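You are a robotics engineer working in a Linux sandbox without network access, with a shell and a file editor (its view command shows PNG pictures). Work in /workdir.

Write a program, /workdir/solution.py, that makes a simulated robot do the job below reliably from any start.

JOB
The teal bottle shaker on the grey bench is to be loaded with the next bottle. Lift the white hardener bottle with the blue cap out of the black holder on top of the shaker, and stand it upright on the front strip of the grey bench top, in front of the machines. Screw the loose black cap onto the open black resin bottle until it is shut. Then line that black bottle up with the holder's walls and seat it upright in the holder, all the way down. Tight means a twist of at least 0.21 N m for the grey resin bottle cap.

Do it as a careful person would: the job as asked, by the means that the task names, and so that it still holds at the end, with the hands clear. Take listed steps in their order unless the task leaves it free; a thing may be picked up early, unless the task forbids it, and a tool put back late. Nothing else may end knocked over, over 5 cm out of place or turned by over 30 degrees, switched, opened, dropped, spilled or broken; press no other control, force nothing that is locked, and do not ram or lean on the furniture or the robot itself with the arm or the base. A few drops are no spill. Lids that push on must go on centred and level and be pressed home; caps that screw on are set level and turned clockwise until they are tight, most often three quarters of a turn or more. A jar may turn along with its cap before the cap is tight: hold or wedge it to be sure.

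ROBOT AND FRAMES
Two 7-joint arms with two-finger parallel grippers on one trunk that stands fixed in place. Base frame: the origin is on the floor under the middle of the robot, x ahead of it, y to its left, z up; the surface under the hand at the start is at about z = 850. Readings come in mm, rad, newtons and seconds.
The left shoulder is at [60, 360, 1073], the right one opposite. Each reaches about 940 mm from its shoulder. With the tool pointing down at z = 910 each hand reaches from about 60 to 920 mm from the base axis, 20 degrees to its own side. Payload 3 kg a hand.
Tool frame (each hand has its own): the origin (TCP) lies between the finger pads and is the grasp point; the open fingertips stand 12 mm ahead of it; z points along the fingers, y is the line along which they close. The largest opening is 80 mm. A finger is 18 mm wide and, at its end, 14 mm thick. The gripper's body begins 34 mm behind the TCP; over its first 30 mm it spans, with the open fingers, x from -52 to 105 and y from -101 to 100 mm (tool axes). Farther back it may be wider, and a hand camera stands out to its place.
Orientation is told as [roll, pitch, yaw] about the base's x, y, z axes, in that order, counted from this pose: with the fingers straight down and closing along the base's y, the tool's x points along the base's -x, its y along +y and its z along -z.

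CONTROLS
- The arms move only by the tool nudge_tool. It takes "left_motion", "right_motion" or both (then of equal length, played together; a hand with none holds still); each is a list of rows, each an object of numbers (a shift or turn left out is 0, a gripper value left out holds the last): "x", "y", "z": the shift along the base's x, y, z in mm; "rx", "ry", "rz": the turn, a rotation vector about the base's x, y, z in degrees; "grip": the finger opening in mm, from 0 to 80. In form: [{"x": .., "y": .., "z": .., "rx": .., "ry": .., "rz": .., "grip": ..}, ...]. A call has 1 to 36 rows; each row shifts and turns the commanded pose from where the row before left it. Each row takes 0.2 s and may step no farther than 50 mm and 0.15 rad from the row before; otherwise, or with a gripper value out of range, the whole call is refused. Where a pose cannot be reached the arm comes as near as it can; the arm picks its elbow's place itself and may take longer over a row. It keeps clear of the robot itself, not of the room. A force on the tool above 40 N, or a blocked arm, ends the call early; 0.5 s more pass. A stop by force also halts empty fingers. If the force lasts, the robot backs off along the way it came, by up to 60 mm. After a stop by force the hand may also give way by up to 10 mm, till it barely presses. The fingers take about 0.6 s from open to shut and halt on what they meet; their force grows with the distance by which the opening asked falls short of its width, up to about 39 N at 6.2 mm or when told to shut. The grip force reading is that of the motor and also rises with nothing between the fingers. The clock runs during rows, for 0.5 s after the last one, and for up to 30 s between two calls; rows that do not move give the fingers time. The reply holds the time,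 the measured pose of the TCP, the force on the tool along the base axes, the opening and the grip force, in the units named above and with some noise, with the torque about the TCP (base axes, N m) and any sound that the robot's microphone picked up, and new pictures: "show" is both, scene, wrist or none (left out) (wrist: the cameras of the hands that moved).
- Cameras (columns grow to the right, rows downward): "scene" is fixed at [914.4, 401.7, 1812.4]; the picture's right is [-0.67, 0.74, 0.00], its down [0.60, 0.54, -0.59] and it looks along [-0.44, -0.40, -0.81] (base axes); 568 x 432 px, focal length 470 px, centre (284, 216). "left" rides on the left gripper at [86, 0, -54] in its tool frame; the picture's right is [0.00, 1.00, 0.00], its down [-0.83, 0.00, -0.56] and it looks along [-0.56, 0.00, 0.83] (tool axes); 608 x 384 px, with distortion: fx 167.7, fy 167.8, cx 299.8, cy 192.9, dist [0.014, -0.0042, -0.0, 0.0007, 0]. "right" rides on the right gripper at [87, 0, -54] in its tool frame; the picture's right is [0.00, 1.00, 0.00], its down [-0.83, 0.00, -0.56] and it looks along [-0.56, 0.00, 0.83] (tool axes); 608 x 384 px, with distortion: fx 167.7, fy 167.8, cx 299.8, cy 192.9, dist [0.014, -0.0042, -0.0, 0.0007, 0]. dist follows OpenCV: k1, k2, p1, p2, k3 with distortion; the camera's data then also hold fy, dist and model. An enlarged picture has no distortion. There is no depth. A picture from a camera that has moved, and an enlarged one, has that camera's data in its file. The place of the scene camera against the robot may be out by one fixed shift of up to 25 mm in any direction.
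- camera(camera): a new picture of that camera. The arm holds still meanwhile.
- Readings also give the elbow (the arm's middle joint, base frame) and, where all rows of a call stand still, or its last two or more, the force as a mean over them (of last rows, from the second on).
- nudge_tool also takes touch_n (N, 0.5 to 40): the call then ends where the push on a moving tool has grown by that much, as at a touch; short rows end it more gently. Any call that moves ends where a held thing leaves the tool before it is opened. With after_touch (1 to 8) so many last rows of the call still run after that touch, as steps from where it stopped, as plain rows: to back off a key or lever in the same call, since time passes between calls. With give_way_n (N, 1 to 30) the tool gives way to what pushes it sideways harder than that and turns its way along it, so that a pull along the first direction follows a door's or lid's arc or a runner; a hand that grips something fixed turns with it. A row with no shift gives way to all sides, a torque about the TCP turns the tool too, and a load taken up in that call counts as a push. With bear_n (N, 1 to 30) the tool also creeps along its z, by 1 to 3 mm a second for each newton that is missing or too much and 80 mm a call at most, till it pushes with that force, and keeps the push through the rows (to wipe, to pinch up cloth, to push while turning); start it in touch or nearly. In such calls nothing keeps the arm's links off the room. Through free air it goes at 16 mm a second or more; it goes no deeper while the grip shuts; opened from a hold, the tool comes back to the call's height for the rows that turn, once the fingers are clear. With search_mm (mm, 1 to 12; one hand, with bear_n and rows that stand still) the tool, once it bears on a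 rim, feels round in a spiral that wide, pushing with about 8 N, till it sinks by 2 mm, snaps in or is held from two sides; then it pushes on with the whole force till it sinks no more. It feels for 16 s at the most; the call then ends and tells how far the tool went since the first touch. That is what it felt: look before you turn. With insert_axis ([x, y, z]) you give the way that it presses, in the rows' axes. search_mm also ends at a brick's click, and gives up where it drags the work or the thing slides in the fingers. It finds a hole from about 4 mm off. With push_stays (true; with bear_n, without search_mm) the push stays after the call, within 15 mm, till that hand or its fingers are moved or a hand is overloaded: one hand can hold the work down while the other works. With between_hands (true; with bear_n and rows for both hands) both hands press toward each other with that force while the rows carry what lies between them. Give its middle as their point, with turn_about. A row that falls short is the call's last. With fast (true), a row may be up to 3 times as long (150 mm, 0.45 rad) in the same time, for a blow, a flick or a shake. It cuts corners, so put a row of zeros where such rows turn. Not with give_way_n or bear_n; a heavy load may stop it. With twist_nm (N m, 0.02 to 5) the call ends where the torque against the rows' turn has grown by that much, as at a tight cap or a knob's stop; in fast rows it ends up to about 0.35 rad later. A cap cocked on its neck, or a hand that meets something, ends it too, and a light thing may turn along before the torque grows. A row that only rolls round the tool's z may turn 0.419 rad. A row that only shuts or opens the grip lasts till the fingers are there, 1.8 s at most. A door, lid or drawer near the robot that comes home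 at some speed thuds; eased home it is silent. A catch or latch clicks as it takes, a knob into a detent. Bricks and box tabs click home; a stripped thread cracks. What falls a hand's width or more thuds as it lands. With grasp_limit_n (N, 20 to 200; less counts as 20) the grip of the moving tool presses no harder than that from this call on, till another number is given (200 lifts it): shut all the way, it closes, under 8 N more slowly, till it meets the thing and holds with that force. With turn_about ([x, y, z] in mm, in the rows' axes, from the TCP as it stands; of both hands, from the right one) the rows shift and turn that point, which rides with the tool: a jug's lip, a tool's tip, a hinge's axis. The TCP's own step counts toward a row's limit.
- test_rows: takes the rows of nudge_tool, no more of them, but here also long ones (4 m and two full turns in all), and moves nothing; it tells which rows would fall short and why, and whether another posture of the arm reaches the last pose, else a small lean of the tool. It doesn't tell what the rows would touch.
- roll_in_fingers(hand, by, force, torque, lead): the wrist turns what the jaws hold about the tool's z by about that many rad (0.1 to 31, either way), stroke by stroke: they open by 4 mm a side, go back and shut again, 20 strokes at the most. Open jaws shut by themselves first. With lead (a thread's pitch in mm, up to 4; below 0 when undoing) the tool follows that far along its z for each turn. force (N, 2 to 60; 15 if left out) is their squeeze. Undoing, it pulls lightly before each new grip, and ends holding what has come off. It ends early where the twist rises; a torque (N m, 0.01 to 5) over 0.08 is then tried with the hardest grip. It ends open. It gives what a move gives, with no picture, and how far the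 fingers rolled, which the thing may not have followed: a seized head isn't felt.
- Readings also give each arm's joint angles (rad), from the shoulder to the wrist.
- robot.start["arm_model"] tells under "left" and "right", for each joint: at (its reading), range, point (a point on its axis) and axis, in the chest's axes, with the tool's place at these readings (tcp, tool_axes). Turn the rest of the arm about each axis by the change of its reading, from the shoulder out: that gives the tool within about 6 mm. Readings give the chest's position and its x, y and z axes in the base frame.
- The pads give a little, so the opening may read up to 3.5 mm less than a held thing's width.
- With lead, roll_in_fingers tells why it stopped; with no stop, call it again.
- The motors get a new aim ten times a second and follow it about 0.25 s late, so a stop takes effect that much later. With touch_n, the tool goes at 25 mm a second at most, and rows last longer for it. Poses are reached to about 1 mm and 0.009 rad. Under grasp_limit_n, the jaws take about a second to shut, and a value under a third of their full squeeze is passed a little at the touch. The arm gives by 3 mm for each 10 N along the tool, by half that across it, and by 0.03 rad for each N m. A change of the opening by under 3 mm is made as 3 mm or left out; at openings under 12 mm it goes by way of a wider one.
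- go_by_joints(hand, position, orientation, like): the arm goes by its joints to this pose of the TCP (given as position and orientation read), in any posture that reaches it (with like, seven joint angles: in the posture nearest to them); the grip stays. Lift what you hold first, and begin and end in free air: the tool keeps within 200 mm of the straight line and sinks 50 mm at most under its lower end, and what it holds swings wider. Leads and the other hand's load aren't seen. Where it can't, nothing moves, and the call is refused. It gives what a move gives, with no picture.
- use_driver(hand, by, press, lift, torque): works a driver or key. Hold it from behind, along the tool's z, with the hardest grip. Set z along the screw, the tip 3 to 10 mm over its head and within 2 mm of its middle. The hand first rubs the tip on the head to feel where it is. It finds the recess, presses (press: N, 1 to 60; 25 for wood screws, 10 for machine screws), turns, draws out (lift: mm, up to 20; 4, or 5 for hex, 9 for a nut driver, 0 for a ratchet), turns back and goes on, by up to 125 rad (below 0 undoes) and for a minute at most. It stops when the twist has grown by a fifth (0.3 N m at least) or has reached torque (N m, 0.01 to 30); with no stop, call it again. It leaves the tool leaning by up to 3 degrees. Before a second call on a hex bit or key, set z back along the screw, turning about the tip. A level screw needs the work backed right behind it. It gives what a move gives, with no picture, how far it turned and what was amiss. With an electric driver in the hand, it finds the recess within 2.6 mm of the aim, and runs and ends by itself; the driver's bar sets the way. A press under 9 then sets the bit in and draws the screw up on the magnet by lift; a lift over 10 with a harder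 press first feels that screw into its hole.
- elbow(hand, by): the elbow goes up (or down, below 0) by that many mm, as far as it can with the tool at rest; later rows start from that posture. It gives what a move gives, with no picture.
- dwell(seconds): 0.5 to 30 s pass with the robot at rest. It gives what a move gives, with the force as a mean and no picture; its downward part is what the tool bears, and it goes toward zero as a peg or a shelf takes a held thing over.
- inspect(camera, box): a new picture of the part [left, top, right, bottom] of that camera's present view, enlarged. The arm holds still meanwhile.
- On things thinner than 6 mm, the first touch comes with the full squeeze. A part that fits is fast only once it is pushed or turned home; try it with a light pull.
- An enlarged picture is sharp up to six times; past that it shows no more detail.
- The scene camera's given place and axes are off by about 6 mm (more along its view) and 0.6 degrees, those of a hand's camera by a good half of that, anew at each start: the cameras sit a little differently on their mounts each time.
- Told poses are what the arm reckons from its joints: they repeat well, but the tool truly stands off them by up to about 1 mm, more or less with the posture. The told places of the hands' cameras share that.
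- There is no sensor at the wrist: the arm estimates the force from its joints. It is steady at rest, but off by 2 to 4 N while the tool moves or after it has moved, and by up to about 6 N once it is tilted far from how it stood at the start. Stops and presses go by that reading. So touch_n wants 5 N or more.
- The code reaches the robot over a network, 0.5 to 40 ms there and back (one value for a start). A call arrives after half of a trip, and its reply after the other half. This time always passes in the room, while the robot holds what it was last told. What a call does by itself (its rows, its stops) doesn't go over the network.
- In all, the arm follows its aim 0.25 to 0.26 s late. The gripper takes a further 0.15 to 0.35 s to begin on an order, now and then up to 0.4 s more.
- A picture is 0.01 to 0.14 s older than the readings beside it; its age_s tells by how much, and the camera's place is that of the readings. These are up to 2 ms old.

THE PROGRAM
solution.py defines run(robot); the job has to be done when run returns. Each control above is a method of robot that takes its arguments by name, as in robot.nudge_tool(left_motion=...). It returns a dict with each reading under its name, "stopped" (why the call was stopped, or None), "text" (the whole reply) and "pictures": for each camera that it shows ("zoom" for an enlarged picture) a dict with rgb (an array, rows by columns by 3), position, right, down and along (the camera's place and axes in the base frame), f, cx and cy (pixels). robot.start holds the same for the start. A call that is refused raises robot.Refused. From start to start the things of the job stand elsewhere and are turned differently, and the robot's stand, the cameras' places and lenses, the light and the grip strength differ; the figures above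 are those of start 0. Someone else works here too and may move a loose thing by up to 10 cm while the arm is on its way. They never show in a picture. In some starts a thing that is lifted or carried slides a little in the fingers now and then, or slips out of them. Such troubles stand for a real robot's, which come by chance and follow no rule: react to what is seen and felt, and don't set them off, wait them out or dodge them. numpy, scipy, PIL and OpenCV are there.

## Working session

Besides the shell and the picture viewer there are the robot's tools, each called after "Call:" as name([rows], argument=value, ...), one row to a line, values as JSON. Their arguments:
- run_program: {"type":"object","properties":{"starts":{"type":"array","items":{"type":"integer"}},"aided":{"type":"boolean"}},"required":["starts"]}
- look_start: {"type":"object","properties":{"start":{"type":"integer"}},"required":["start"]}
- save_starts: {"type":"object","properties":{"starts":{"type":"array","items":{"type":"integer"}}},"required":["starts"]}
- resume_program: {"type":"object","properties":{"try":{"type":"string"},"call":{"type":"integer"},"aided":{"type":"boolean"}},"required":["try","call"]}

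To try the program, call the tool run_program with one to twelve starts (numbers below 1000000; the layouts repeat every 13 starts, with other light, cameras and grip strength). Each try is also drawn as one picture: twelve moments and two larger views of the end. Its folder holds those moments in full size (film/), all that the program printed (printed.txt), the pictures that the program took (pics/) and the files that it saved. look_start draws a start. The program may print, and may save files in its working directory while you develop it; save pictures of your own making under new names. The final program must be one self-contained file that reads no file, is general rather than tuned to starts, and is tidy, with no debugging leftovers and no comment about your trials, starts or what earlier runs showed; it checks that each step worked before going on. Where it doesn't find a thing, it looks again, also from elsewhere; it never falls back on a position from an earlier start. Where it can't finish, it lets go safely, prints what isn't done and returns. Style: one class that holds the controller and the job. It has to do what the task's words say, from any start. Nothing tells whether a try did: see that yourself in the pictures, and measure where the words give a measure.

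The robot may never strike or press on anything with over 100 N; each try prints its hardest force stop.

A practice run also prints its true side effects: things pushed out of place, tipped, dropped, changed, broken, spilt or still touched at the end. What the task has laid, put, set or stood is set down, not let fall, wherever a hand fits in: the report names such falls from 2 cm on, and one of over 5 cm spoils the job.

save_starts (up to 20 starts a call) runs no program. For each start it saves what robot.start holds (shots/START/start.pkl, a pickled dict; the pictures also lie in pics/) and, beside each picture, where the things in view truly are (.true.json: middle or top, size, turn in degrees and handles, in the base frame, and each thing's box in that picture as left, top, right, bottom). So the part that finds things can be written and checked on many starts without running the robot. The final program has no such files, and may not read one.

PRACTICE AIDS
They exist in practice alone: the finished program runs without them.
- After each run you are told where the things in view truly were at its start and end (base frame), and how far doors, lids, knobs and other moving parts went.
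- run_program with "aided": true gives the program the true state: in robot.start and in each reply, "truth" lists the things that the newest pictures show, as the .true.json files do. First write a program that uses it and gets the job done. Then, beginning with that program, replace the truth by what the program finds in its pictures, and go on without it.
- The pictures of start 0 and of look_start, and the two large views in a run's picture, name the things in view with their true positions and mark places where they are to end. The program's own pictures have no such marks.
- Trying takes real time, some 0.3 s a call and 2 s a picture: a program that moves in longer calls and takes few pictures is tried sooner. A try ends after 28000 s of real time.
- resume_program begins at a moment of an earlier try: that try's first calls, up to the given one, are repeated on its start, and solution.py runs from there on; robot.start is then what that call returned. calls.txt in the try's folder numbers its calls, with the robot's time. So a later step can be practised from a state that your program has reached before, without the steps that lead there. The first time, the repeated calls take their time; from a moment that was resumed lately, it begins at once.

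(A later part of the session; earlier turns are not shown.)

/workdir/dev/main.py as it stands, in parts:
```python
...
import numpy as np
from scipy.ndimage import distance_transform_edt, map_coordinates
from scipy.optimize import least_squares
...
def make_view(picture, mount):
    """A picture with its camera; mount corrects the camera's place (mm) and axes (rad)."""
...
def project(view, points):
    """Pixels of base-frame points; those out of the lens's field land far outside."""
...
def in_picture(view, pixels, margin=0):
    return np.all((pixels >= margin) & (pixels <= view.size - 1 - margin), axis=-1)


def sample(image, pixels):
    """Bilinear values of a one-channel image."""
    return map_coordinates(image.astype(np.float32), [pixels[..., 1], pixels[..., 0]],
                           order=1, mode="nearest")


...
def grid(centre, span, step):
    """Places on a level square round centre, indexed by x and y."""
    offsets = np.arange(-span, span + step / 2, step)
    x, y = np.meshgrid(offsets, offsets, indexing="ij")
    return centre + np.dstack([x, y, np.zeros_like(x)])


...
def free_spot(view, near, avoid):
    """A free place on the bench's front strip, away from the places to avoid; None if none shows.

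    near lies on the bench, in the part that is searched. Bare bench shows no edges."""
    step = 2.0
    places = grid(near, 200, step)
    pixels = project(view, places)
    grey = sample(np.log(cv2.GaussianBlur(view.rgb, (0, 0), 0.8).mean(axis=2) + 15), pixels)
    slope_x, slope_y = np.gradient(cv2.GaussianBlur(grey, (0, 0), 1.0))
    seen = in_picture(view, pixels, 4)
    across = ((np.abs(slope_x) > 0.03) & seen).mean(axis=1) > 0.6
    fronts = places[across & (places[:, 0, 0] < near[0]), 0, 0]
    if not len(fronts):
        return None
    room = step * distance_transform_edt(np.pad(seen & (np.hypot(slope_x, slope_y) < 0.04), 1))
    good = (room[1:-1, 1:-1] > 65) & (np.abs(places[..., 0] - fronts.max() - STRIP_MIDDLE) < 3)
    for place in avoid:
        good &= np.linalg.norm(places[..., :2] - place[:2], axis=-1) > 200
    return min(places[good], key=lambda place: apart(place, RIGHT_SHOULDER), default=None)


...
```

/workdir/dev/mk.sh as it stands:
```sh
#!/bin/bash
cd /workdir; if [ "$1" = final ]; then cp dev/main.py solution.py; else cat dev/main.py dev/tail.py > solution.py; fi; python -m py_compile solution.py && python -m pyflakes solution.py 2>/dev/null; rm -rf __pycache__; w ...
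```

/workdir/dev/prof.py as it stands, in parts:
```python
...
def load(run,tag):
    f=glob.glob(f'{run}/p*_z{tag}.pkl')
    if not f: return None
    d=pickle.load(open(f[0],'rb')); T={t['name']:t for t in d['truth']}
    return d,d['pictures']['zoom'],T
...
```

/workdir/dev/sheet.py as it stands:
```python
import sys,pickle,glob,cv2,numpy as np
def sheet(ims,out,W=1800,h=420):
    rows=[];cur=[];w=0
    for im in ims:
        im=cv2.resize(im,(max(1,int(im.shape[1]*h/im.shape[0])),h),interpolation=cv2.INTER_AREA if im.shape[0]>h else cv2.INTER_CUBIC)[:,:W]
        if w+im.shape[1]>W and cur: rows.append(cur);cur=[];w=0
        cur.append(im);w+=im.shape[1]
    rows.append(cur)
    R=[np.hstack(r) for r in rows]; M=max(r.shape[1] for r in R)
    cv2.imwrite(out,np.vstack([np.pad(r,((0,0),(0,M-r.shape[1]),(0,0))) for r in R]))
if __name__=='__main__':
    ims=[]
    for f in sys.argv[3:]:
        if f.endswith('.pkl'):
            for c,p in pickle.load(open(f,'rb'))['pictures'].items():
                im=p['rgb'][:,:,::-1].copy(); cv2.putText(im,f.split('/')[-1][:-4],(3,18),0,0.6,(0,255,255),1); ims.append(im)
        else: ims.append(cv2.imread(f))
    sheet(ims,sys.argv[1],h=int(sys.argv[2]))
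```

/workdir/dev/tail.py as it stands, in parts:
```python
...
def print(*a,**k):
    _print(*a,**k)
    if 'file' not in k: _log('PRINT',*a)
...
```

View /workdir/runs/013_start7/film.png

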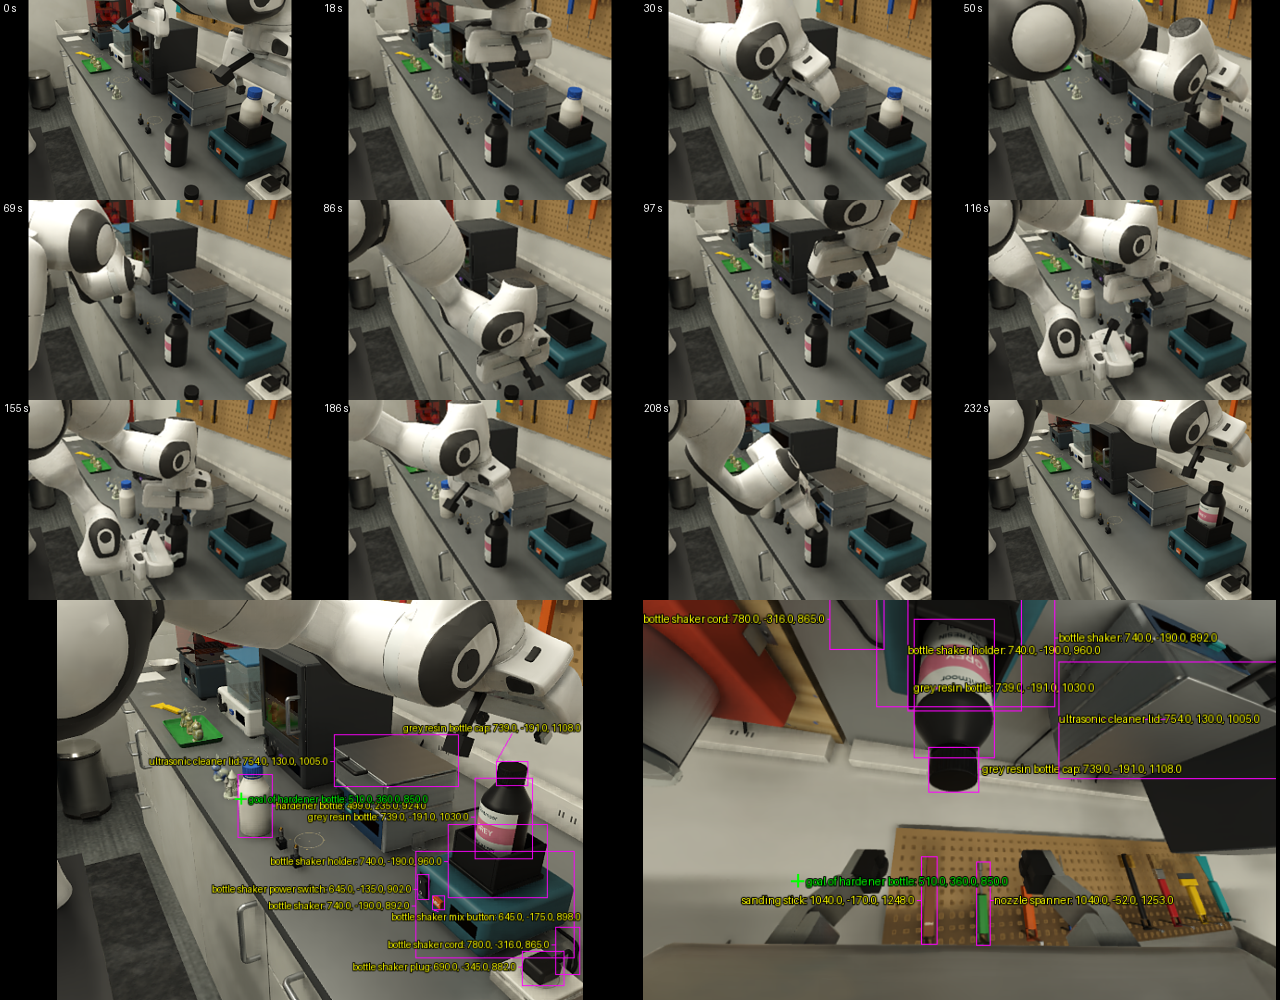

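```bash
cd /workdir; ls runs/*/spot*.pkl; cat > /tmp/e.py <<'E'
import sys,glob,pickle,numpy as np,cv2
sys.path.insert(0,'/workdir/dev')
from main import *
for f in sorted(glob.glob('/workdir/runs/*/spot*.pkl')):
    d=pickle.load(open(f,'rb')); view=make_view(d['pic'],d['mount']); near=d['near']
    places=grid(near,200,2.0); pixels=project(view,places)
    grey = sample(np.log(cv2.GaussianBlur(view.rgb, (0, 0), 0.8).mean(axis=2) + 15), pixels)
    sx,sy=np.gradient(cv2.GaussianBlur(grey,(0,0),1.0)); seen=in_picture(view,pixels,4)
    med=np.median(sx*seen,axis=1)
    print(f,view.origin.round(),near.round())
    print(' '.join(f'{x:.0f}:{m*100:.1f}' for x,m in zip(places[:,0,0],med) if abs(m)>0.008))
    cv2.imwrite('/workdir/v/sp_%s.png'%f.split('/')[-2],view.rgb[...,::-1])
E
python /tmp/e.py; python dev/sheet.py v/a.png 384 v/sp_013*.png
```

```text
runs/012_start7/spot42.pkl
runs/013_start114/spot41.pkl
runs/013_start7/spot42.pkl
/workdir/runs/012_start7/spot42.pkl [ 405.   69. 1254.] [531. 196. 850.]
397:2.0 399:6.4 401:10.2 403:10.4 405:6.8 407:2.3 415:1.2 417:4.6 419:7.0 421:5.8 423:2.4 429:2.5 431:3.1 433:2.1 659:-0.8 661:-1.0 663:-1.1 665:-1.3 667:-1.5 669:-1.6 671:-1.8 673:-1.9 675:-2.0 677:-2.3 679:-2.4 681:-2.5 683:-2.1 685:-2.3 687:-2.6 689:-3.0 691:-2.1 693:-1.5 695:-1.3 697:-1.3 699:-1.3 701:-1.2 703:-1.2 705:-1.2 707:-1.2 709:-1.2 711:-1.2 713:-1.1 715:-0.9
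/workdir/runs/013_start114/spot41.pkl [ 442.   40. 1249.] [614. 219. 850.]
454:0.8 456:4.4 458:10.3 460:13.1 462:10.5 464:5.2 466:1.0 474:2.2 476:4.8 478:7.0 480:7.4 482:5.3 484:2.8 486:1.7 488:1.3 490:1.2 492:1.4 494:1.5 496:1.3 498:1.1 500:0.8 518:-1.8 520:-6.5 522:-13.0 524:-14.0 526:-3.3 528:12.7 530:20.4 532:15.2 534:6.6 536:1.4 608:-0.8 764:-0.8 766:-1.0 768:-1.1 770:-1.2 772:-1.4 774:-1.5 776:-1.7 778:-1.7 780:-1.8 782:-2.1 784:-2.9 786:-4.2 788:-6.1 790:-7.1 792:-5.7 794:-3.4 796:-2.0 798:-1.1 806:-1.0 808:-0.9 810:-0.9
/workdir/runs/013_start7/spot42.pkl [ 405.   69. 1253.] [531. 196. 850.]
397:1.7 399:6.2 401:10.2 403:10.6 405:6.7 407:2.4 411:-0.9 415:0.9 417:4.2 419:6.5 421:5.8 423:2.7 429:2.4 431:3.6 433:2.5 659:-0.8 661:-0.9 663:-1.1 665:-1.3 667:-1.4 669:-1.6 671:-1.8 673:-1.8 675:-2.0 677:-2.4 679:-3.0 681:-2.8 683:-2.3 685:-2.3 687:-2.5 689:-2.8 691:-2.1 693:-1.4 695:-1.2 697:-1.2 699:-1.3 701:-1.3 703:-1.3 705:-1.2 707:-1.2 709:-1.3 711:-1.2 713:-1.1 715:-0.8
```

View /workdir/v/a.png

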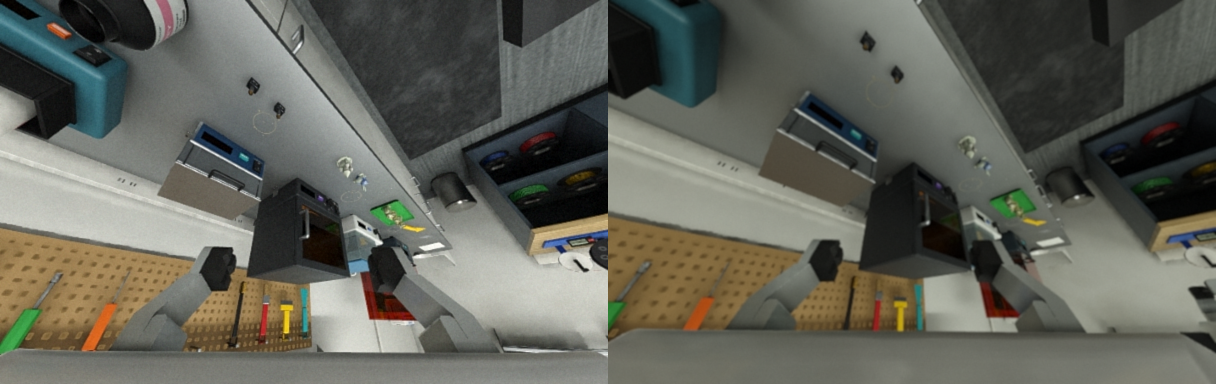

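```bash
cd /workdir; python - <<'E'
p='dev/main.py'; s=open(p).read()
s=s.replace("from scipy.ndimage import distance_transform_edt, map_coordinates","from scipy.ndimage import distance_transform_edt, map_coordinates, median_filter")
s=s.replace("""    across = ((np.abs(slope_x) > 0.03) & seen).mean(axis=1) > 0.6
    fronts = places[across & (places[:, 0, 0] < near[0]), 0, 0]
""","""    lengthwise = np.median(slope_x * seen, axis=1)
    sharp = np.abs(lengthwise - median_filter(lengthwise, 31)) > 0.018
    fronts = places[sharp & (places[:, 0, 0] < near[0]), 0, 0] - 1.5 * step
""")
open(p,'w').write(s)
E
cat > /tmp/e.py <<'E'
import sys,glob,pickle,numpy as np,cv2
sys.path.insert(0,'/workdir/dev')
from main import *
for f in sorted(glob.glob('/workdir/runs/*/spot*.pkl')):
    d=pickle.load(open(f,'rb')); view=make_view(d['pic'],d['mount']); near=d['near']
    print(f,free_spot(view,near,d['avoid']))
E
python /tmp/e.py; dev/mk.sh dev
```

```text
/workdir/runs/012_start7/spot42.pkl [509.21145736 236.4109784  850.        ]
/workdir/runs/013_start114/spot41.pkl [612.02226063 236.53875833 850.        ]
/workdir/runs/013_start7/spot42.pkl [509.18360342 236.34521688 850.        ]
823 solution.py
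```

Call:
run_program(starts=[110,200,201,202,203,204,205,206], aided=true)

```text
start 110: the program ran to its end; ended at 222 s after 152 calls; force stops 0; side effects: none; picture: runs/014_start110/film.png
truly, at the start (base frame, mm): hardener bottle middle [840.0, -190.0, 1020.0], turned 90.0 degrees; resin bench front edge top [610.0, 360.0, 850.0], turned -90.0 degrees; grey resin bottle middle [640.0, -98.0, 934.0], turned 62.0 degrees; hardener bottle cap middle [840.0, -190.0, 1087.0], turned 90.0 degrees; ultrasonic cleaner lid middle [854.0, 130.0, 1005.0], turned to -0.0 degrees (shut 0.0, open 95.0); sooty hot end middle [620.0, 150.0, 873.0], turned -90.0 degrees; sooty hot end middle [620.0, 80.0, 873.0], turned -90.0 degrees; ultrasonic cleaner power switch middle [774.0, 200.0, 902.0], turned to -7.0 degrees (shut -7.0, open 7.0); ultrasonic cleaner clean button middle [774.0, 155.0, 898.0], slid to -0.0 (shut 0.0, open 3.0); bottle shaker holder middle [840.0, -190.0, 960.0], slid to -0.0 (shut -8.0, open 8.0); stirring stick middle [746.0, -460.0, 920.0], turned 90.0 degrees; grey resin bottle cap middle [600.0, -250.0, 860.0], turned 90.0 degrees; bottle shaker mix button middle [745.0, -175.0, 898.0], slid to -0.0 (shut 0.0, open 3.0); curing chamber door middle [762.0, 466.0, 1044.0], turned to 0.0 degrees (shut 0.0, open 110.0); bottle shaker plug middle [790.0, -345.0, 882.0], turned 90.0 degrees; bottle shaker power switch middle [745.0, -135.0, 902.0], turned to -7.0 degrees (shut -7.0, open 7.0)
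truly, at the end (base frame, mm): hardener bottle middle [612.0, 240.0, 924.0], turned 125.0 degrees; resin bench front edge top [610.0, 360.0, 850.0], turned -90.0 degrees; grey resin bottle middle [840.0, -191.0, 1030.0], turned 92.0 degrees; grey resin bottle cap middle [840.0, -191.0, 1107.0], turned -150.0 degrees; bottle shaker holder middle [840.0, -190.0, 960.0], slid to -0.1 (shut -8.0, open 8.0); bottle shaker middle [840.0, -190.0, 892.0], turned -90.0 degrees; bottle shaker mix button middle [745.0, -175.0, 898.0], slid to -0.0 (shut 0.0, open 3.0); bottle shaker power switch middle [745.0, -135.0, 902.0], turned to -7.0 degrees (shut -7.0, open 7.0); sanding stick middle [1140.0, -170.0, 1248.0], turned -90.0 degrees; bottle shaker plug middle [790.0, -345.0, 882.0], turned 90.0 degrees; bottle shaker cord middle [880.0, -316.0, 865.0]; nozzle spanner middle [1140.0, -52.0, 1253.0], turned -90.0 degrees; ultrasonic cleaner lid middle [854.0, 130.0, 1005.0], turned to -0.0 degrees (shut 0.0, open 95.0); stirring stick middle [746.0, -460.0, 920.0], turned 90.0 degrees; stirrer pot middle [730.0, -460.0, 890.0], turned 90.0 degrees; vacuum pot power switch middle [825.0, -495.0, 905.0], turned to -7.0 degrees (shut -7.0, open 7.0)
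truly, parts that move: ultrasonic cleaner lid turns from 0 (shut) to 95 (open) degrees: -0 at the start, -0 to -0 on the way, -0 at the end; ultrasonic cleaner power switch turns from -7 (shut) to 7 (open) degrees: -7 at the start, -7 to -7 on the way, -7 at the end; ultrasonic cleaner clean button slides from 0 (shut) to 3 (open) mm: -0 at the start, -0 to -0 on the way, -0 at the end; bottle shaker holder slides from -8 (shut) to 8 (open) mm: -0 at the start, -0.1 to -0 on the way, -0.1 at the end; bottle shaker mix button slides from 0 (shut) to 3 (open) mm: -0 at the start, -0 to -0 on the way, -0 at the end; curing chamber door turns from 0 (shut) to 110 (open) degrees: 0 at the start, 0 to 0 on the way, 0 at the end; bottle shaker power switch turns from -7 (shut) to 7 (open) degrees: -7 at the start, -7 to -7 on the way, -7 at the end; vacuum pot power switch turns from -7 (shut) to 7 (open) degrees: -7 at the start, -7 to -7 on the way, -7 at the end
The shaker is loaded.

start 200: the program ran to its end; ended at 214 s after 148 calls; force stops 0; side effects: none; picture: runs/014_start200/film.png
truly, at the start (base frame, mm): hardener bottle middle [792.0, -234.0, 1020.0], turned -165.0 degrees; resin bench front edge top [560.0, 310.0, 850.0], turned -90.0 degrees; grey resin bottle middle [554.0, -168.0, 934.0], turned 165.0 degrees; ultrasonic cleaner lid middle [804.0, 80.0, 1005.0], turned to -0.0 degrees (shut 0.0, open 95.0); hardener bottle cap middle [792.0, -234.0, 1087.0], turned -165.0 degrees; grey resin bottle cap middle [550.0, -300.0, 860.0], turned 90.0 degrees; ultrasonic cleaner clean button middle [724.0, 105.0, 898.0], slid to -0.0 (shut 0.0, open 3.0); ultrasonic cleaner power switch middle [724.0, 150.0, 902.0], turned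 to -7.0 degrees (shut -7.0, open 7.0); bottle shaker mix button middle [695.0, -225.0, 898.0], slid to -0.0 (shut 0.0, open 3.0); bottle shaker holder middle [790.0, -240.0, 960.0], slid to -0.0 (shut -8.0, open 8.0); stirring stick middle [696.0, -510.0, 920.0], turned 90.0 degrees; sooty hot end middle [570.0, 100.0, 873.0], turned -90.0 degrees; bottle shaker power switch middle [695.0, -185.0, 902.0], turned to -7.0 degrees (shut -7.0, open 7.0); bottle shaker plug middle [740.0, -395.0, 882.0], turned 90.0 degrees; sooty hot end middle [570.0, 30.0, 873.0], turned -90.0 degrees; stirrer pot middle [680.0, -510.0, 890.0], turned 90.0 degrees
truly, at the end (base frame, mm): hardener bottle middle [561.0, 187.0, 924.0], turned -128.0 degrees; resin bench front edge top [560.0, 310.0, 850.0], turned -90.0 degrees; grey resin bottle middle [790.0, -241.0, 1030.0], turned 179.0 degrees; grey resin bottle cap middle [790.0, -241.0, 1108.0], turned -162.0 degrees; bottle shaker holder middle [790.0, -240.0, 960.0], slid to -0.1 (shut -8.0, open 8.0); bottle shaker middle [790.0, -240.0, 892.0], turned -90.0 degrees; bottle shaker mix button middle [695.0, -225.0, 898.0], slid to -0.0 (shut 0.0, open 3.0); bottle shaker power switch middle [695.0, -185.0, 902.0], turned to -7.0 degrees (shut -7.0, open 7.0); sanding stick middle [1090.0, -220.0, 1248.0], turned -90.0 degrees; bottle shaker plug middle [740.0, -395.0, 882.0], turned 90.0 degrees; bottle shaker cord middle [830.0, -366.0, 865.0]; nozzle spanner middle [1090.0, -102.0, 1253.0], turned -90.0 degrees; ultrasonic cleaner lid middle [804.0, 80.0, 1005.0], turned to -0.0 degrees (shut 0.0, open 95.0); stirring stick middle [696.0, -510.0, 920.0], turned 90.0 degrees; stirrer pot middle [680.0, -510.0, 890.0], turned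 90.0 degrees; vacuum pot power switch middle [775.0, -545.0, 905.0], turned to -7.0 degrees (shut -7.0, open 7.0)
truly, parts that move: ultrasonic cleaner lid turns from 0 (shut) to 95 (open) degrees: -0 at the start, -0 to -0 on the way, -0 at the end; ultrasonic cleaner clean button slides from 0 (shut) to 3 (open) mm: -0 at the start, -0 to -0 on the way, -0 at the end; ultrasonic cleaner power switch turns from -7 (shut) to 7 (open) degrees: -7 at the start, -7 to -7 on the way, -7 at the end; bottle shaker mix button slides from 0 (shut) to 3 (open) mm: -0 at the start, -0 to -0 on the way, -0 at the end; bottle shaker holder slides from -8 (shut) to 8 (open) mm: -0 at the start, -0.1 to -0 on the way, -0.1 at the end; bottle shaker power switch turns from -7 (shut) to 7 (open) degrees: -7 at the start, -7 to -7 on the way, -7 at the end; vacuum pot power switch turns from -7 (shut) to 7 (open) degrees: -7 at the start, -7 to -7 on the way, -7 at the end; curing chamber door turns from 0 (shut) to 110 (open) degrees: 0 at the start, 0 to 0 on the way, 0 at the end
The shaker is loaded.

start 201: the program ran to its end; ended at 239 s after 154 calls; force stops 0; side effects: none; picture: runs/014_start201/film.png
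truly, at the start (base frame, mm): hardener bottle middle [840.0, -190.0, 1020.0], turned 90.0 degrees; resin bench front edge top [610.0, 360.0, 850.0], turned -90.0 degrees; grey resin bottle middle [640.0, -98.0, 934.0], turned 62.0 degrees; hardener bottle cap middle [840.0, -190.0, 1087.0], turned 90.0 degrees; grey resin bottle cap middle [600.0, -250.0, 860.0], turned 90.0 degrees; ultrasonic cleaner lid middle [854.0, 130.0, 1005.0], turned to -0.0 degrees (shut 0.0, open 95.0); sooty hot end middle [620.0, 150.0, 873.0], turned -90.0 degrees; sooty hot end middle [620.0, 80.0, 873.0], turned -90.0 degrees; bottle shaker mix button middle [745.0, -175.0, 898.0], slid to -0.0 (shut 0.0, open 3.0); bottle shaker power switch middle [745.0, -135.0, 902.0], turned to -7.0 degrees (shut -7.0, open 7.0); ultrasonic cleaner clean button middle [774.0, 155.0, 898.0], slid to -0.0 (shut 0.0, open 3.0); stirring stick middle [746.0, -460.0, 920.0], turned 90.0 degrees; ultrasonic cleaner power switch middle [774.0, 200.0, 902.0], turned to -7.0 degrees (shut -7.0, open 7.0); bottle shaker holder middle [840.0, -190.0, 960.0], slid to -0.0 (shut -8.0, open 8.0); mixing cup middle [620.0, -530.0, 893.0], turned -110.0 degrees; bottle shaker plug middle [790.0, -345.0, 882.0], turned 90.0 degrees
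truly, at the end (base frame, mm): hardener bottle middle [611.0, 240.0, 924.0], turned 125.0 degrees; resin bench front edge top [610.0, 360.0, 850.0], turned -90.0 degrees; grey resin bottle middle [839.0, -193.0, 1030.0], turned 93.0 degrees; grey resin bottle cap middle [839.0, -193.0, 1108.0], turned -148.0 degrees; bottle shaker holder middle [840.0, -190.0, 960.0], slid to -0.1 (shut -8.0, open 8.0); bottle shaker middle [840.0, -190.0, 892.0], turned -90.0 degrees; bottle shaker mix button middle [745.0, -175.0, 898.0], slid to -0.0 (shut 0.0, open 3.0); bottle shaker power switch middle [745.0, -135.0, 902.0], turned to -7.0 degrees (shut -7.0, open 7.0); bottle shaker plug middle [790.0, -345.0, 882.0], turned 90.0 degrees; sanding stick middle [1140.0, -170.0, 1248.0], turned -90.0 degrees; bottle shaker cord middle [880.0, -316.0, 865.0]; nozzle spanner middle [1140.0, -52.0, 1253.0], turned -90.0 degrees; ultrasonic cleaner lid middle [854.0, 130.0, 1005.0], turned to -0.0 degrees (shut 0.0, open 95.0); stirring stick middle [746.0, -460.0, 920.0], turned 90.0 degrees; stirrer pot middle [730.0, -460.0, 890.0], turned 90.0 degrees; vacuum pot power switch middle [825.0, -495.0, 905.0], turned to -7.0 degrees (shut -7.0, open 7.0)
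truly, parts that move: ultrasonic cleaner lid turns from 0 (shut) to 95 (open) degrees: -0 at the start, -0 to -0 on the way, -0 at the end; bottle shaker mix button slides from 0 (shut) to 3 (open) mm: -0 at the start, -0 to -0 on the way, -0 at the end; bottle shaker power switch turns from -7 (shut) to 7 (open) degrees: -7 at the start, -7 to -7 on the way, -7 at the end; ultrasonic cleaner clean button slides from 0 (shut) to 3 (open) mm: -0 at the start, -0 to -0 on the way, -0 at the end; ultrasonic cleaner power switch turns from -7 (shut) to 7 (open) degrees: -7 at the start, -7 to -7 on the way, -7 at the end; bottle shaker holder slides from -8 (shut) to 8 (open) mm: -0 at the start, -0.1 to -0 on the way, -0.1 at the end; vacuum pot power switch turns from -7 (shut) to 7 (open) degrees: -7 at the start, -7 to -7 on the way, -7 at the end; curing chamber door turns from 0 (shut) to 110 (open) degrees: 0 at the start, 0 to 0 on the way, 0 at the end
The shaker is loaded.

start 202: the program ran to its end; ended at 208 s after 147 calls; force stops 0; side effects: none; picture: runs/014_start202/film.png
truly, at the start (base frame, mm): hardener bottle middle [740.0, -190.0, 1020.0], turned 90.0 degrees; resin bench front edge top [510.0, 360.0, 850.0], turned -90.0 degrees; grey resin bottle middle [533.0, -105.0, 934.0], turned -131.0 degrees; bottle shaker holder well top [740.0, -190.0, 946.0], turned -90.0 degrees; ultrasonic cleaner lid middle [754.0, 130.0, 1005.0], turned to -0.0 degrees (shut 0.0, open 95.0); ultrasonic cleaner power switch middle [674.0, 200.0, 902.0], turned to -7.0 degrees (shut -7.0, open 7.0); curing chamber door middle [662.0, 466.0, 1044.0], turned to 0.0 degrees (shut 0.0, open 110.0); ultrasonic cleaner clean button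 middle [674.0, 155.0, 898.0], slid to -0.0 (shut 0.0, open 3.0); hardener bottle cap middle [740.0, -190.0, 1087.0], turned 90.0 degrees; sooty hot end middle [520.0, 150.0, 873.0], turned -90.0 degrees; sooty hot end middle [520.0, 80.0, 873.0], turned -90.0 degrees; stirring stick middle [646.0, -460.0, 920.0], turned 90.0 degrees; washed resin castle middle [510.0, 410.0, 882.0], turned -90.0 degrees; curing chamber cure button middle [655.0, 462.0, 896.0], slid to -0.0 (shut 0.0, open 3.0); stirrer pot middle [630.0, -460.0, 890.0], turned 90.0 degrees; bottle shaker plug middle [690.0, -345.0, 882.0], turned 90.0 degrees
truly, at the end (base frame, mm): hardener bottle middle [498.0, 232.0, 924.0], turned 130.0 degrees; resin bench front edge top [510.0, 360.0, 850.0], turned -90.0 degrees; grey resin bottle middle [741.0, -189.0, 1030.0], turned -92.0 degrees; bottle shaker holder well top [740.0, -190.0, 946.0], turned -90.0 degrees; grey resin bottle cap middle [741.0, -189.0, 1108.0], turned -138.0 degrees; bottle shaker holder middle [740.0, -190.0, 960.0], slid to -0.1 (shut -8.0, open 8.0); bottle shaker middle [740.0, -190.0, 892.0], turned -90.0 degrees; bottle shaker mix button middle [645.0, -175.0, 898.0], slid to -0.0 (shut 0.0, open 3.0); bottle shaker power switch middle [645.0, -135.0, 902.0], turned to -7.0 degrees (shut -7.0, open 7.0); sanding stick middle [1040.0, -170.0, 1248.0], turned -90.0 degrees; bottle shaker plug middle [690.0, -345.0, 882.0], turned 90.0 degrees; bottle shaker cord middle [780.0, -316.0, 865.0]; nozzle spanner middle [1040.0, -52.0, 1253.0], turned -90.0 degrees; ultrasonic cleaner lid middle [754.0, 130.0, 1005.0], turned to -0.0 degrees (shut 0.0, open 95.0); stirring stick middle [646.0, -460.0, 920.0], turned 90.0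 degrees; stirrer pot middle [630.0, -460.0, 890.0], turned 90.0 degrees
truly, parts that move: ultrasonic cleaner lid turns from 0 (shut) to 95 (open) degrees: -0 at the start, -0 to -0 on the way, -0 at the end; ultrasonic cleaner power switch turns from -7 (shut) to 7 (open) degrees: -7 at the start, -7 to -7 on the way, -7 at the end; curing chamber door turns from 0 (shut) to 110 (open) degrees: 0 at the start, 0 to 0 on the way, 0 at the end; ultrasonic cleaner clean button slides from 0 (shut) to 3 (open) mm: -0 at the start, -0 to -0 on the way, -0 at the end; curing chamber cure button slides from 0 (shut) to 3 (open) mm: -0 at the start, -0 to -0 on the way, -0 at the end; bottle shaker holder slides from -8 (shut) to 8 (open) mm: -0 at the start, -0.1 to -0 on the way, -0.1 at the end; bottle shaker mix button slides from 0 (shut) to 3 (open) mm: -0 at the start, -0 to -0 on the way, -0 at the end; vacuum pot power switch turns from -7 (shut) to 7 (open) degrees: -7 at the start, -7 to -7 on the way, -7 at the end
The shaker is loaded.

start 203: the program ran to its end; ended at 224 s after 153 calls; force stops 0; side effects: none; picture: runs/014_start203/film.png
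truly, at the start (base frame, mm): hardener bottle middle [740.0, -190.0, 1020.0], turned 90.0 degrees; resin bench front edge top [510.0, 360.0, 850.0], turned -90.0 degrees; grey resin bottle middle [532.0, -93.0, 934.0], turned 99.0 degrees; bottle shaker holder well top [740.0, -190.0, 946.0], turned -90.0 degrees; ultrasonic cleaner lid middle [754.0, 130.0, 1005.0], turned to -0.0 degrees (shut 0.0, open 95.0); hardener bottle cap middle [740.0, -190.0, 1087.0], turned 90.0 degrees; ultrasonic cleaner power switch middle [674.0, 200.0, 902.0], turned to -7.0 degrees (shut -7.0, open 7.0); ultrasonic cleaner clean button middle [674.0, 155.0, 898.0], slid to -0.0 (shut 0.0, open 3.0); stirring stick middle [646.0, -460.0, 920.0], turned 90.0 degrees; curing chamber door middle [662.0, 466.0, 1044.0], turned to 0.0 degrees (shut 0.0, open 110.0); stirrer pot middle [630.0, -460.0, 890.0], turned 90.0 degrees; bottle shaker plug middle [690.0, -345.0, 882.0], turned 90.0 degrees; sooty hot end middle [520.0, 150.0, 873.0], turned -90.0 degrees; mixing cup middle [520.0, -530.0, 893.0], turned -110.0 degrees; vacuum pot power switch middle [725.0, -495.0, 905.0], turned to -7.0 degrees (shut -7.0, open 7.0); bottle shaker holder middle [740.0, -190.0, 960.0], slid to -0.0 (shut -8.0, open 8.0)
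truly, at the end (base frame, mm): hardener bottle middle [510.0, 237.0, 924.0], turned 129.0 degrees; resin bench front edge top [510.0, 360.0, 850.0], turned -90.0 degrees; grey resin bottle middle [737.0, -192.0, 1030.0], turned 89.0 degrees; bottle shaker holder well top [740.0, -190.0, 946.0], turned -90.0 degrees; grey resin bottle cap middle [737.0, -192.0, 1108.0], turned 172.0 degrees; bottle shaker holder middle [740.0, -190.0, 960.0], slid to -0.0 (shut -8.0, open 8.0); bottle shaker middle [740.0, -190.0, 892.0], turned -90.0 degrees; bottle shaker mix button middle [645.0, -175.0, 898.0], slid to -0.0 (shut 0.0, open 3.0); bottle shaker power switch middle [645.0, -135.0, 902.0], turned to -7.0 degrees (shut -7.0, open 7.0); sanding stick middle [1040.0, -170.0, 1248.0], turned -90.0 degrees; bottle shaker plug middle [690.0, -345.0, 882.0], turned 90.0 degrees; bottle shaker cord middle [780.0, -316.0, 865.0]; nozzle spanner middle [1040.0, -52.0, 1253.0], turned -90.0 degrees; ultrasonic cleaner lid middle [754.0, 130.0, 1005.0], turned to -0.0 degrees (shut 0.0, open 95.0); stirring stick middle [646.0, -460.0, 920.0], turned 90.0 degrees; vacuum pot power switch middle [725.0, -495.0, 905.0], turned to -7.0 degrees (shut -7.0, open 7.0)
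truly, parts that move: ultrasonic cleaner lid turns from 0 (shut) to 95 (open) degrees: -0 at the start, -0 to -0 on the way, -0 at the end; ultrasonic cleaner power switch turns from -7 (shut) to 7 (open) degrees: -7 at the start, -7 to -7 on the way, -7 at the end; ultrasonic cleaner clean button slides from 0 (shut) to 3 (open) mm: -0 at the start, -0 to -0 on the way, -0 at the end; curing chamber door turns from 0 (shut) to 110 (open) degrees: 0 at the start, 0 to 0 on the way, 0 at the end; vacuum pot power switch turns from -7 (shut) to 7 (open) degrees: -7 at the start, -7 to -7 on the way, -7 at the end; bottle shaker holder slides from -8 (shut) to 8 (open) mm: -0 at the start, -0 to -0 on the way, -0 at the end; vacuum pot lid turns from 0 (shut) to 100 (open) degrees: -0 at the start, -0 to -0 on the way, -0 at the end; bottle shaker mix button slides from 0 (shut) to 3 (open) mm: -0 at the start, -0 to -0 on the way, -0 at the end
The shaker is loaded.

start 204: the program ran to its end; ended at 211 s after 148 calls; force stops 0; side effects: none; picture: runs/014_start204/film.png
truly, at the start (base frame, mm): hardener bottle middle [740.0, -190.0, 1020.0], turned 90.0 degrees; resin bench front edge top [510.0, 360.0, 850.0], turned -90.0 degrees; grey resin bottle middle [514.0, -119.0, 934.0], turned 30.0 degrees; bottle shaker holder well top [740.0, -190.0, 946.0], turned -90.0 degrees; hardener bottle cap middle [740.0, -190.0, 1087.0], turned 90.0 degrees; ultrasonic cleaner lid middle [754.0, 130.0, 1005.0], turned to -0.0 degrees (shut 0.0, open 95.0); bottle shaker holder middle [740.0, -190.0, 960.0], slid to -0.0 (shut -8.0, open 8.0); ultrasonic cleaner clean button middle [674.0, 155.0, 898.0], slid to -0.0 (shut 0.0, open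 3.0); ultrasonic cleaner power switch middle [674.0, 200.0, 902.0], turned to -7.0 degrees (shut -7.0, open 7.0); stirring stick middle [646.0, -460.0, 920.0], turned 90.0 degrees; bottle shaker plug middle [690.0, -345.0, 882.0], turned 90.0 degrees; sooty hot end middle [520.0, 150.0, 873.0], turned -90.0 degrees; bottle shaker mix button middle [645.0, -175.0, 898.0], slid to -0.0 (shut 0.0, open 3.0); sooty hot end middle [520.0, 80.0, 873.0], turned -90.0 degrees; stirrer pot middle [630.0, -460.0, 890.0], turned 90.0 degrees; bottle shaker power switch middle [645.0, -135.0, 902.0], turned to -7.0 degrees (shut -7.0, open 7.0)
truly, at the end (base frame, mm): hardener bottle middle [511.0, 235.0, 924.0], turned 129.0 degrees; resin bench front edge top [510.0, 360.0, 850.0], turned -90.0 degrees; grey resin bottle middle [739.0, -190.0, 1030.0], turned -2.0 degrees; grey resin bottle cap middle [739.0, -190.0, 1108.0], turned 149.0 degrees; bottle shaker holder middle [740.0, -190.0, 960.0], slid to 0.0 (shut -8.0, open 8.0); bottle shaker middle [740.0, -190.0, 892.0], turned -90.0 degrees; bottle shaker mix button middle [645.0, -175.0, 898.0], slid to -0.0 (shut 0.0, open 3.0); bottle shaker power switch middle [645.0, -135.0, 902.0], turned to -7.0 degrees (shut -7.0, open 7.0); bottle shaker plug middle [690.0, -345.0, 882.0], turned 90.0 degrees; sanding stick middle [1040.0, -170.0, 1248.0], turned -90.0 degrees; bottle shaker cord middle [780.0, -316.0, 865.0]; nozzle spanner middle [1040.0, -52.0, 1253.0], turned -90.0 degrees; ultrasonic cleaner lid middle [754.0, 130.0, 1005.0], turned to -0.0 degrees (shut 0.0, open 95.0); stirring stick middle [646.0, -460.0, 920.0], turned 90.0 degrees; stirrer pot middle [630.0, -460.0, 890.0], turned 90.0 degrees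; vacuum pot power switch middle [725.0, -495.0, 905.0], turned to -7.0 degrees (shut -7.0, open 7.0)
truly, parts that move: ultrasonic cleaner lid turns from 0 (shut) to 95 (open) degrees: -0 at the start, -0 to -0 on the way, -0 at the end; bottle shaker holder slides from -8 (shut) to 8 (open) mm: -0 at the start, -0 to -0 on the way, 0 at the end; ultrasonic cleaner clean button slides from 0 (shut) to 3 (open) mm: -0 at the start, -0 to -0 on the way, -0 at the end; ultrasonic cleaner power switch turns from -7 (shut) to 7 (open) degrees: -7 at the start, -7 to -7 on the way, -7 at the end; bottle shaker mix button slides from 0 (shut) to 3 (open) mm: -0 at the start, -0 to -0 on the way, -0 at the end; bottle shaker power switch turns from -7 (shut) to 7 (open) degrees: -7 at the start, -7 to -7 on the way, -7 at the end; vacuum pot power switch turns from -7 (shut) to 7 (open) degrees: -7 at the start, -7 to -7 on the way, -7 at the end; vacuum pot lid turns from 0 (shut) to 100 (open) degrees: -0 at the start, -0 to -0 on the way, -0 at the end
The shaker is loaded.

start 205: the program ran to its end; ended at 213 s after 147 calls; force stops 0; side effects: none; picture: runs/014_start205/film.png
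truly, at the start (base frame, mm): hardener bottle middle [840.0, -190.0, 1020.0], turned 90.0 degrees; resin bench front edge top [610.0, 360.0, 850.0], turned -90.0 degrees; grey resin bottle middle [616.0, -84.0, 934.0], turned 171.0 degrees; hardener bottle cap middle [840.0, -190.0, 1087.0], turned 90.0 degrees; sooty hot end middle [620.0, 150.0, 873.0], turned -90.0 degrees; grey resin bottle cap middle [600.0, -250.0, 860.0], turned 90.0 degrees; curing chamber door middle [762.0, 466.0, 1044.0], turned to 0.0 degrees (shut 0.0, open 110.0); sooty hot end middle [620.0, 80.0, 873.0], turned -90.0 degrees; ultrasonic cleaner lid middle [854.0, 130.0, 1005.0], turned to -0.0 degrees (shut 0.0, open 95.0); ultrasonic cleaner power switch middle [773.0, 200.0, 902.0], turned to -7.0 degrees (shut -7.0, open 7.0); bottle shaker mix button middle [745.0, -175.0, 898.0], slid to -0.0 (shut 0.0, open 3.0); ultrasonic cleaner clean button middle [774.0, 155.0, 898.0], slid to -0.0 (shut 0.0, open 3.0); bottle shaker power switch middle [745.0, -135.0, 902.0], turned to -7.0 degrees (shut -7.0, open 7.0); bottle shaker holder middle [840.0, -190.0, 960.0], slid to -0.0 (shut -8.0, open 8.0); washed resin castle middle [610.0, 410.0, 882.0], turned -90.0 degrees; stirring stick middle [746.0, -460.0, 920.0], turned 90.0 degrees
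truly, at the end (base frame, mm): hardener bottle middle [612.0, 239.0, 924.0], turned 125.0 degrees; resin bench front edge top [610.0, 360.0, 850.0], turned -90.0 degrees; grey resin bottle middle [840.0, -190.0, 1030.0], turned -178.0 degrees; grey resin bottle cap middle [840.0, -190.0, 1107.0], turned -169.0 degrees; bottle shaker holder middle [840.0, -190.0, 960.0], slid to -0.1 (shut -8.0, open 8.0); bottle shaker middle [840.0, -190.0, 892.0], turned -90.0 degrees; bottle shaker mix button middle [745.0, -175.0, 898.0], slid to -0.0 (shut 0.0, open 3.0); bottle shaker power switch middle [745.0, -135.0, 902.0], turned to -7.0 degrees (shut -7.0, open 7.0); sanding stick middle [1140.0, -170.0, 1248.0], turned -90.0 degrees; bottle shaker plug middle [790.0, -345.0, 882.0], turned 90.0 degrees; bottle shaker cord middle [881.0, -315.0, 865.0]; nozzle spanner middle [1140.0, -52.0, 1253.0], turned -90.0 degrees; ultrasonic cleaner lid middle [854.0, 130.0, 1005.0], turned to -0.0 degrees (shut 0.0, open 95.0); stirring stick middle [746.0, -460.0, 920.0], turned 90.0 degrees; stirrer pot middle [730.0, -460.0, 890.0], turned 90.0 degrees; vacuum pot power switch middle [825.0, -495.0, 905.0], turned to -7.0 degrees (shut -7.0, open 7.0)
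truly, parts that move: curing chamber door turns from 0 (shut) to 110 (open) degrees: 0 at the start, 0 to 0 on the way, 0 at the end; ultrasonic cleaner lid turns from 0 (shut) to 95 (open) degrees: -0 at the start, -0 to -0 on the way, -0 at the end; ultrasonic cleaner power switch turns from -7 (shut) to 7 (open) degrees: -7 at the start, -7 to -7 on the way, -7 at the end; bottle shaker mix button slides from 0 (shut) to 3 (open) mm: -0 at the start, -0 to -0 on the way, -0 at the end; ultrasonic cleaner clean button slides from 0 (shut) to 3 (open) mm: -0 at the start, -0 to -0 on the way, -0 at the end; bottle shaker power switch turns from -7 (shut) to 7 (open) degrees: -7 at the start, -7 to -7 on the way, -7 at the end; bottle shaker holder slides from -8 (shut) to 8 (open) mm: -0 at the start, -0.1 to -0 on the way, -0.1 at the end; vacuum pot power switch turns from -7 (shut) to 7 (open) degrees: -7 at the start, -7 to -7 on the way, -7 at the end
The shaker is loaded.

start 206: the program ran to its end; ended at 240 s after 169 calls; force stops 0; side effects: none; picture: runs/014_start206/film.png
truly, at the start (base frame, mm): hardener bottle middle [835.0, -236.0, 1020.0], turned 173.0 degrees; resin bench front edge top [610.0, 310.0, 850.0], turned -90.0 degrees; grey resin bottle middle [608.0, -156.0, 934.0], turned -88.0 degrees; hardener bottle cap middle [835.0, -236.0, 1087.0], turned 173.0 degrees; grey resin bottle cap middle [600.0, -300.0, 860.0], turned 90.0 degrees; stirring stick middle [747.0, -510.0, 920.0], turned 90.0 degrees; bottle shaker mix button middle [745.0, -225.0, 898.0], slid to -0.0 (shut 0.0, open 3.0); bottle shaker holder middle [840.0, -240.0, 960.0], slid to -0.0 (shut -8.0, open 8.0); bottle shaker plug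 middle [790.0, -395.0, 882.0], turned 90.0 degrees; stirrer pot middle [730.0, -510.0, 890.0], turned 90.0 degrees; bottle shaker power switch middle [745.0, -185.0, 902.0], turned to -7.0 degrees (shut -7.0, open 7.0); mixing cup middle [620.0, -580.0, 893.0], turned -110.0 degrees; sooty hot end middle [620.0, 100.0, 873.0], turned -90.0 degrees; sooty hot end middle [620.0, 30.0, 873.0], turned -90.0 degrees; bottle shaker middle [840.0, -240.0, 892.0], turned -90.0 degrees; vacuum pot power switch middle [825.0, -545.0, 905.0], turned to -7.0 degrees (shut -7.0, open 7.0)
truly, at the end (base frame, mm): hardener bottle middle [608.0, 186.0, 924.0], turned -151.0 degrees; resin bench front edge top [610.0, 310.0, 850.0], turned -90.0 degrees; grey resin bottle middle [839.0, -239.0, 1030.0], turned -89.0 degrees; grey resin bottle cap middle [839.0, -239.0, 1107.0], turned 180.0 degrees; bottle shaker holder middle [840.0, -240.0, 960.0], slid to 0.0 (shut -8.0, open 8.0); bottle shaker middle [840.0, -240.0, 892.0], turned -90.0 degrees; bottle shaker mix button middle [745.0, -225.0, 898.0], slid to -0.0 (shut 0.0, open 3.0); bottle shaker power switch middle [745.0, -185.0, 902.0], turned to -7.0 degrees (shut -7.0, open 7.0); bottle shaker plug middle [790.0, -395.0, 882.0], turned 90.0 degrees; sanding stick middle [1140.0, -220.0, 1248.0], turned -90.0 degrees; bottle shaker cord middle [881.0, -365.0, 865.0]; nozzle spanner middle [1140.0, -102.0, 1253.0], turned -90.0 degrees; ultrasonic cleaner lid middle [854.0, 80.0, 1005.0], turned to -0.0 degrees (shut 0.0, open 95.0); stirring stick middle [747.0, -510.0, 920.0], turned 90.0 degrees; stirrer pot middle [730.0, -510.0, 890.0], turned 90.0 degrees; vacuum pot power switch middle [825.0, -545.0, 905.0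], turned to -7.0 degrees (shut -7.0, open 7.0)
truly, parts that move: bottle shaker mix button slides from 0 (shut) to 3 (open) mm: -0 at the start, -0 to -0 on the way, -0 at the end; bottle shaker holder slides from -8 (shut) to 8 (open) mm: -0 at the start, -0 to -0 on the way, 0 at the end; bottle shaker power switch turns from -7 (shut) to 7 (open) degrees: -7 at the start, -7 to -7 on the way, -7 at the end; vacuum pot power switch turns from -7 (shut) to 7 (open) degrees: -7 at the start, -7 to -7 on the way, -7 at the end; ultrasonic cleaner lid turns from 0 (shut) to 95 (open) degrees: -0 at the start, -0 to -0 on the way, -0 at the end; ultrasonic cleaner clean button slides from 0 (shut) to 3 (open) mm: -0 at the start, -0 to -0 on the way, -0 at the end; ultrasonic cleaner power switch turns from -7 (shut) to 7 (open) degrees: -7 at the start, -7 to -7 on the way, -7 at the end; curing chamber door turns from 0 (shut) to 110 (open) degrees: 0 at the start, 0 to 0 on the way, 0 at the end
Could not stand the hardener on the front strip: the load slipped out of the fingers
The shaker is loaded.
```

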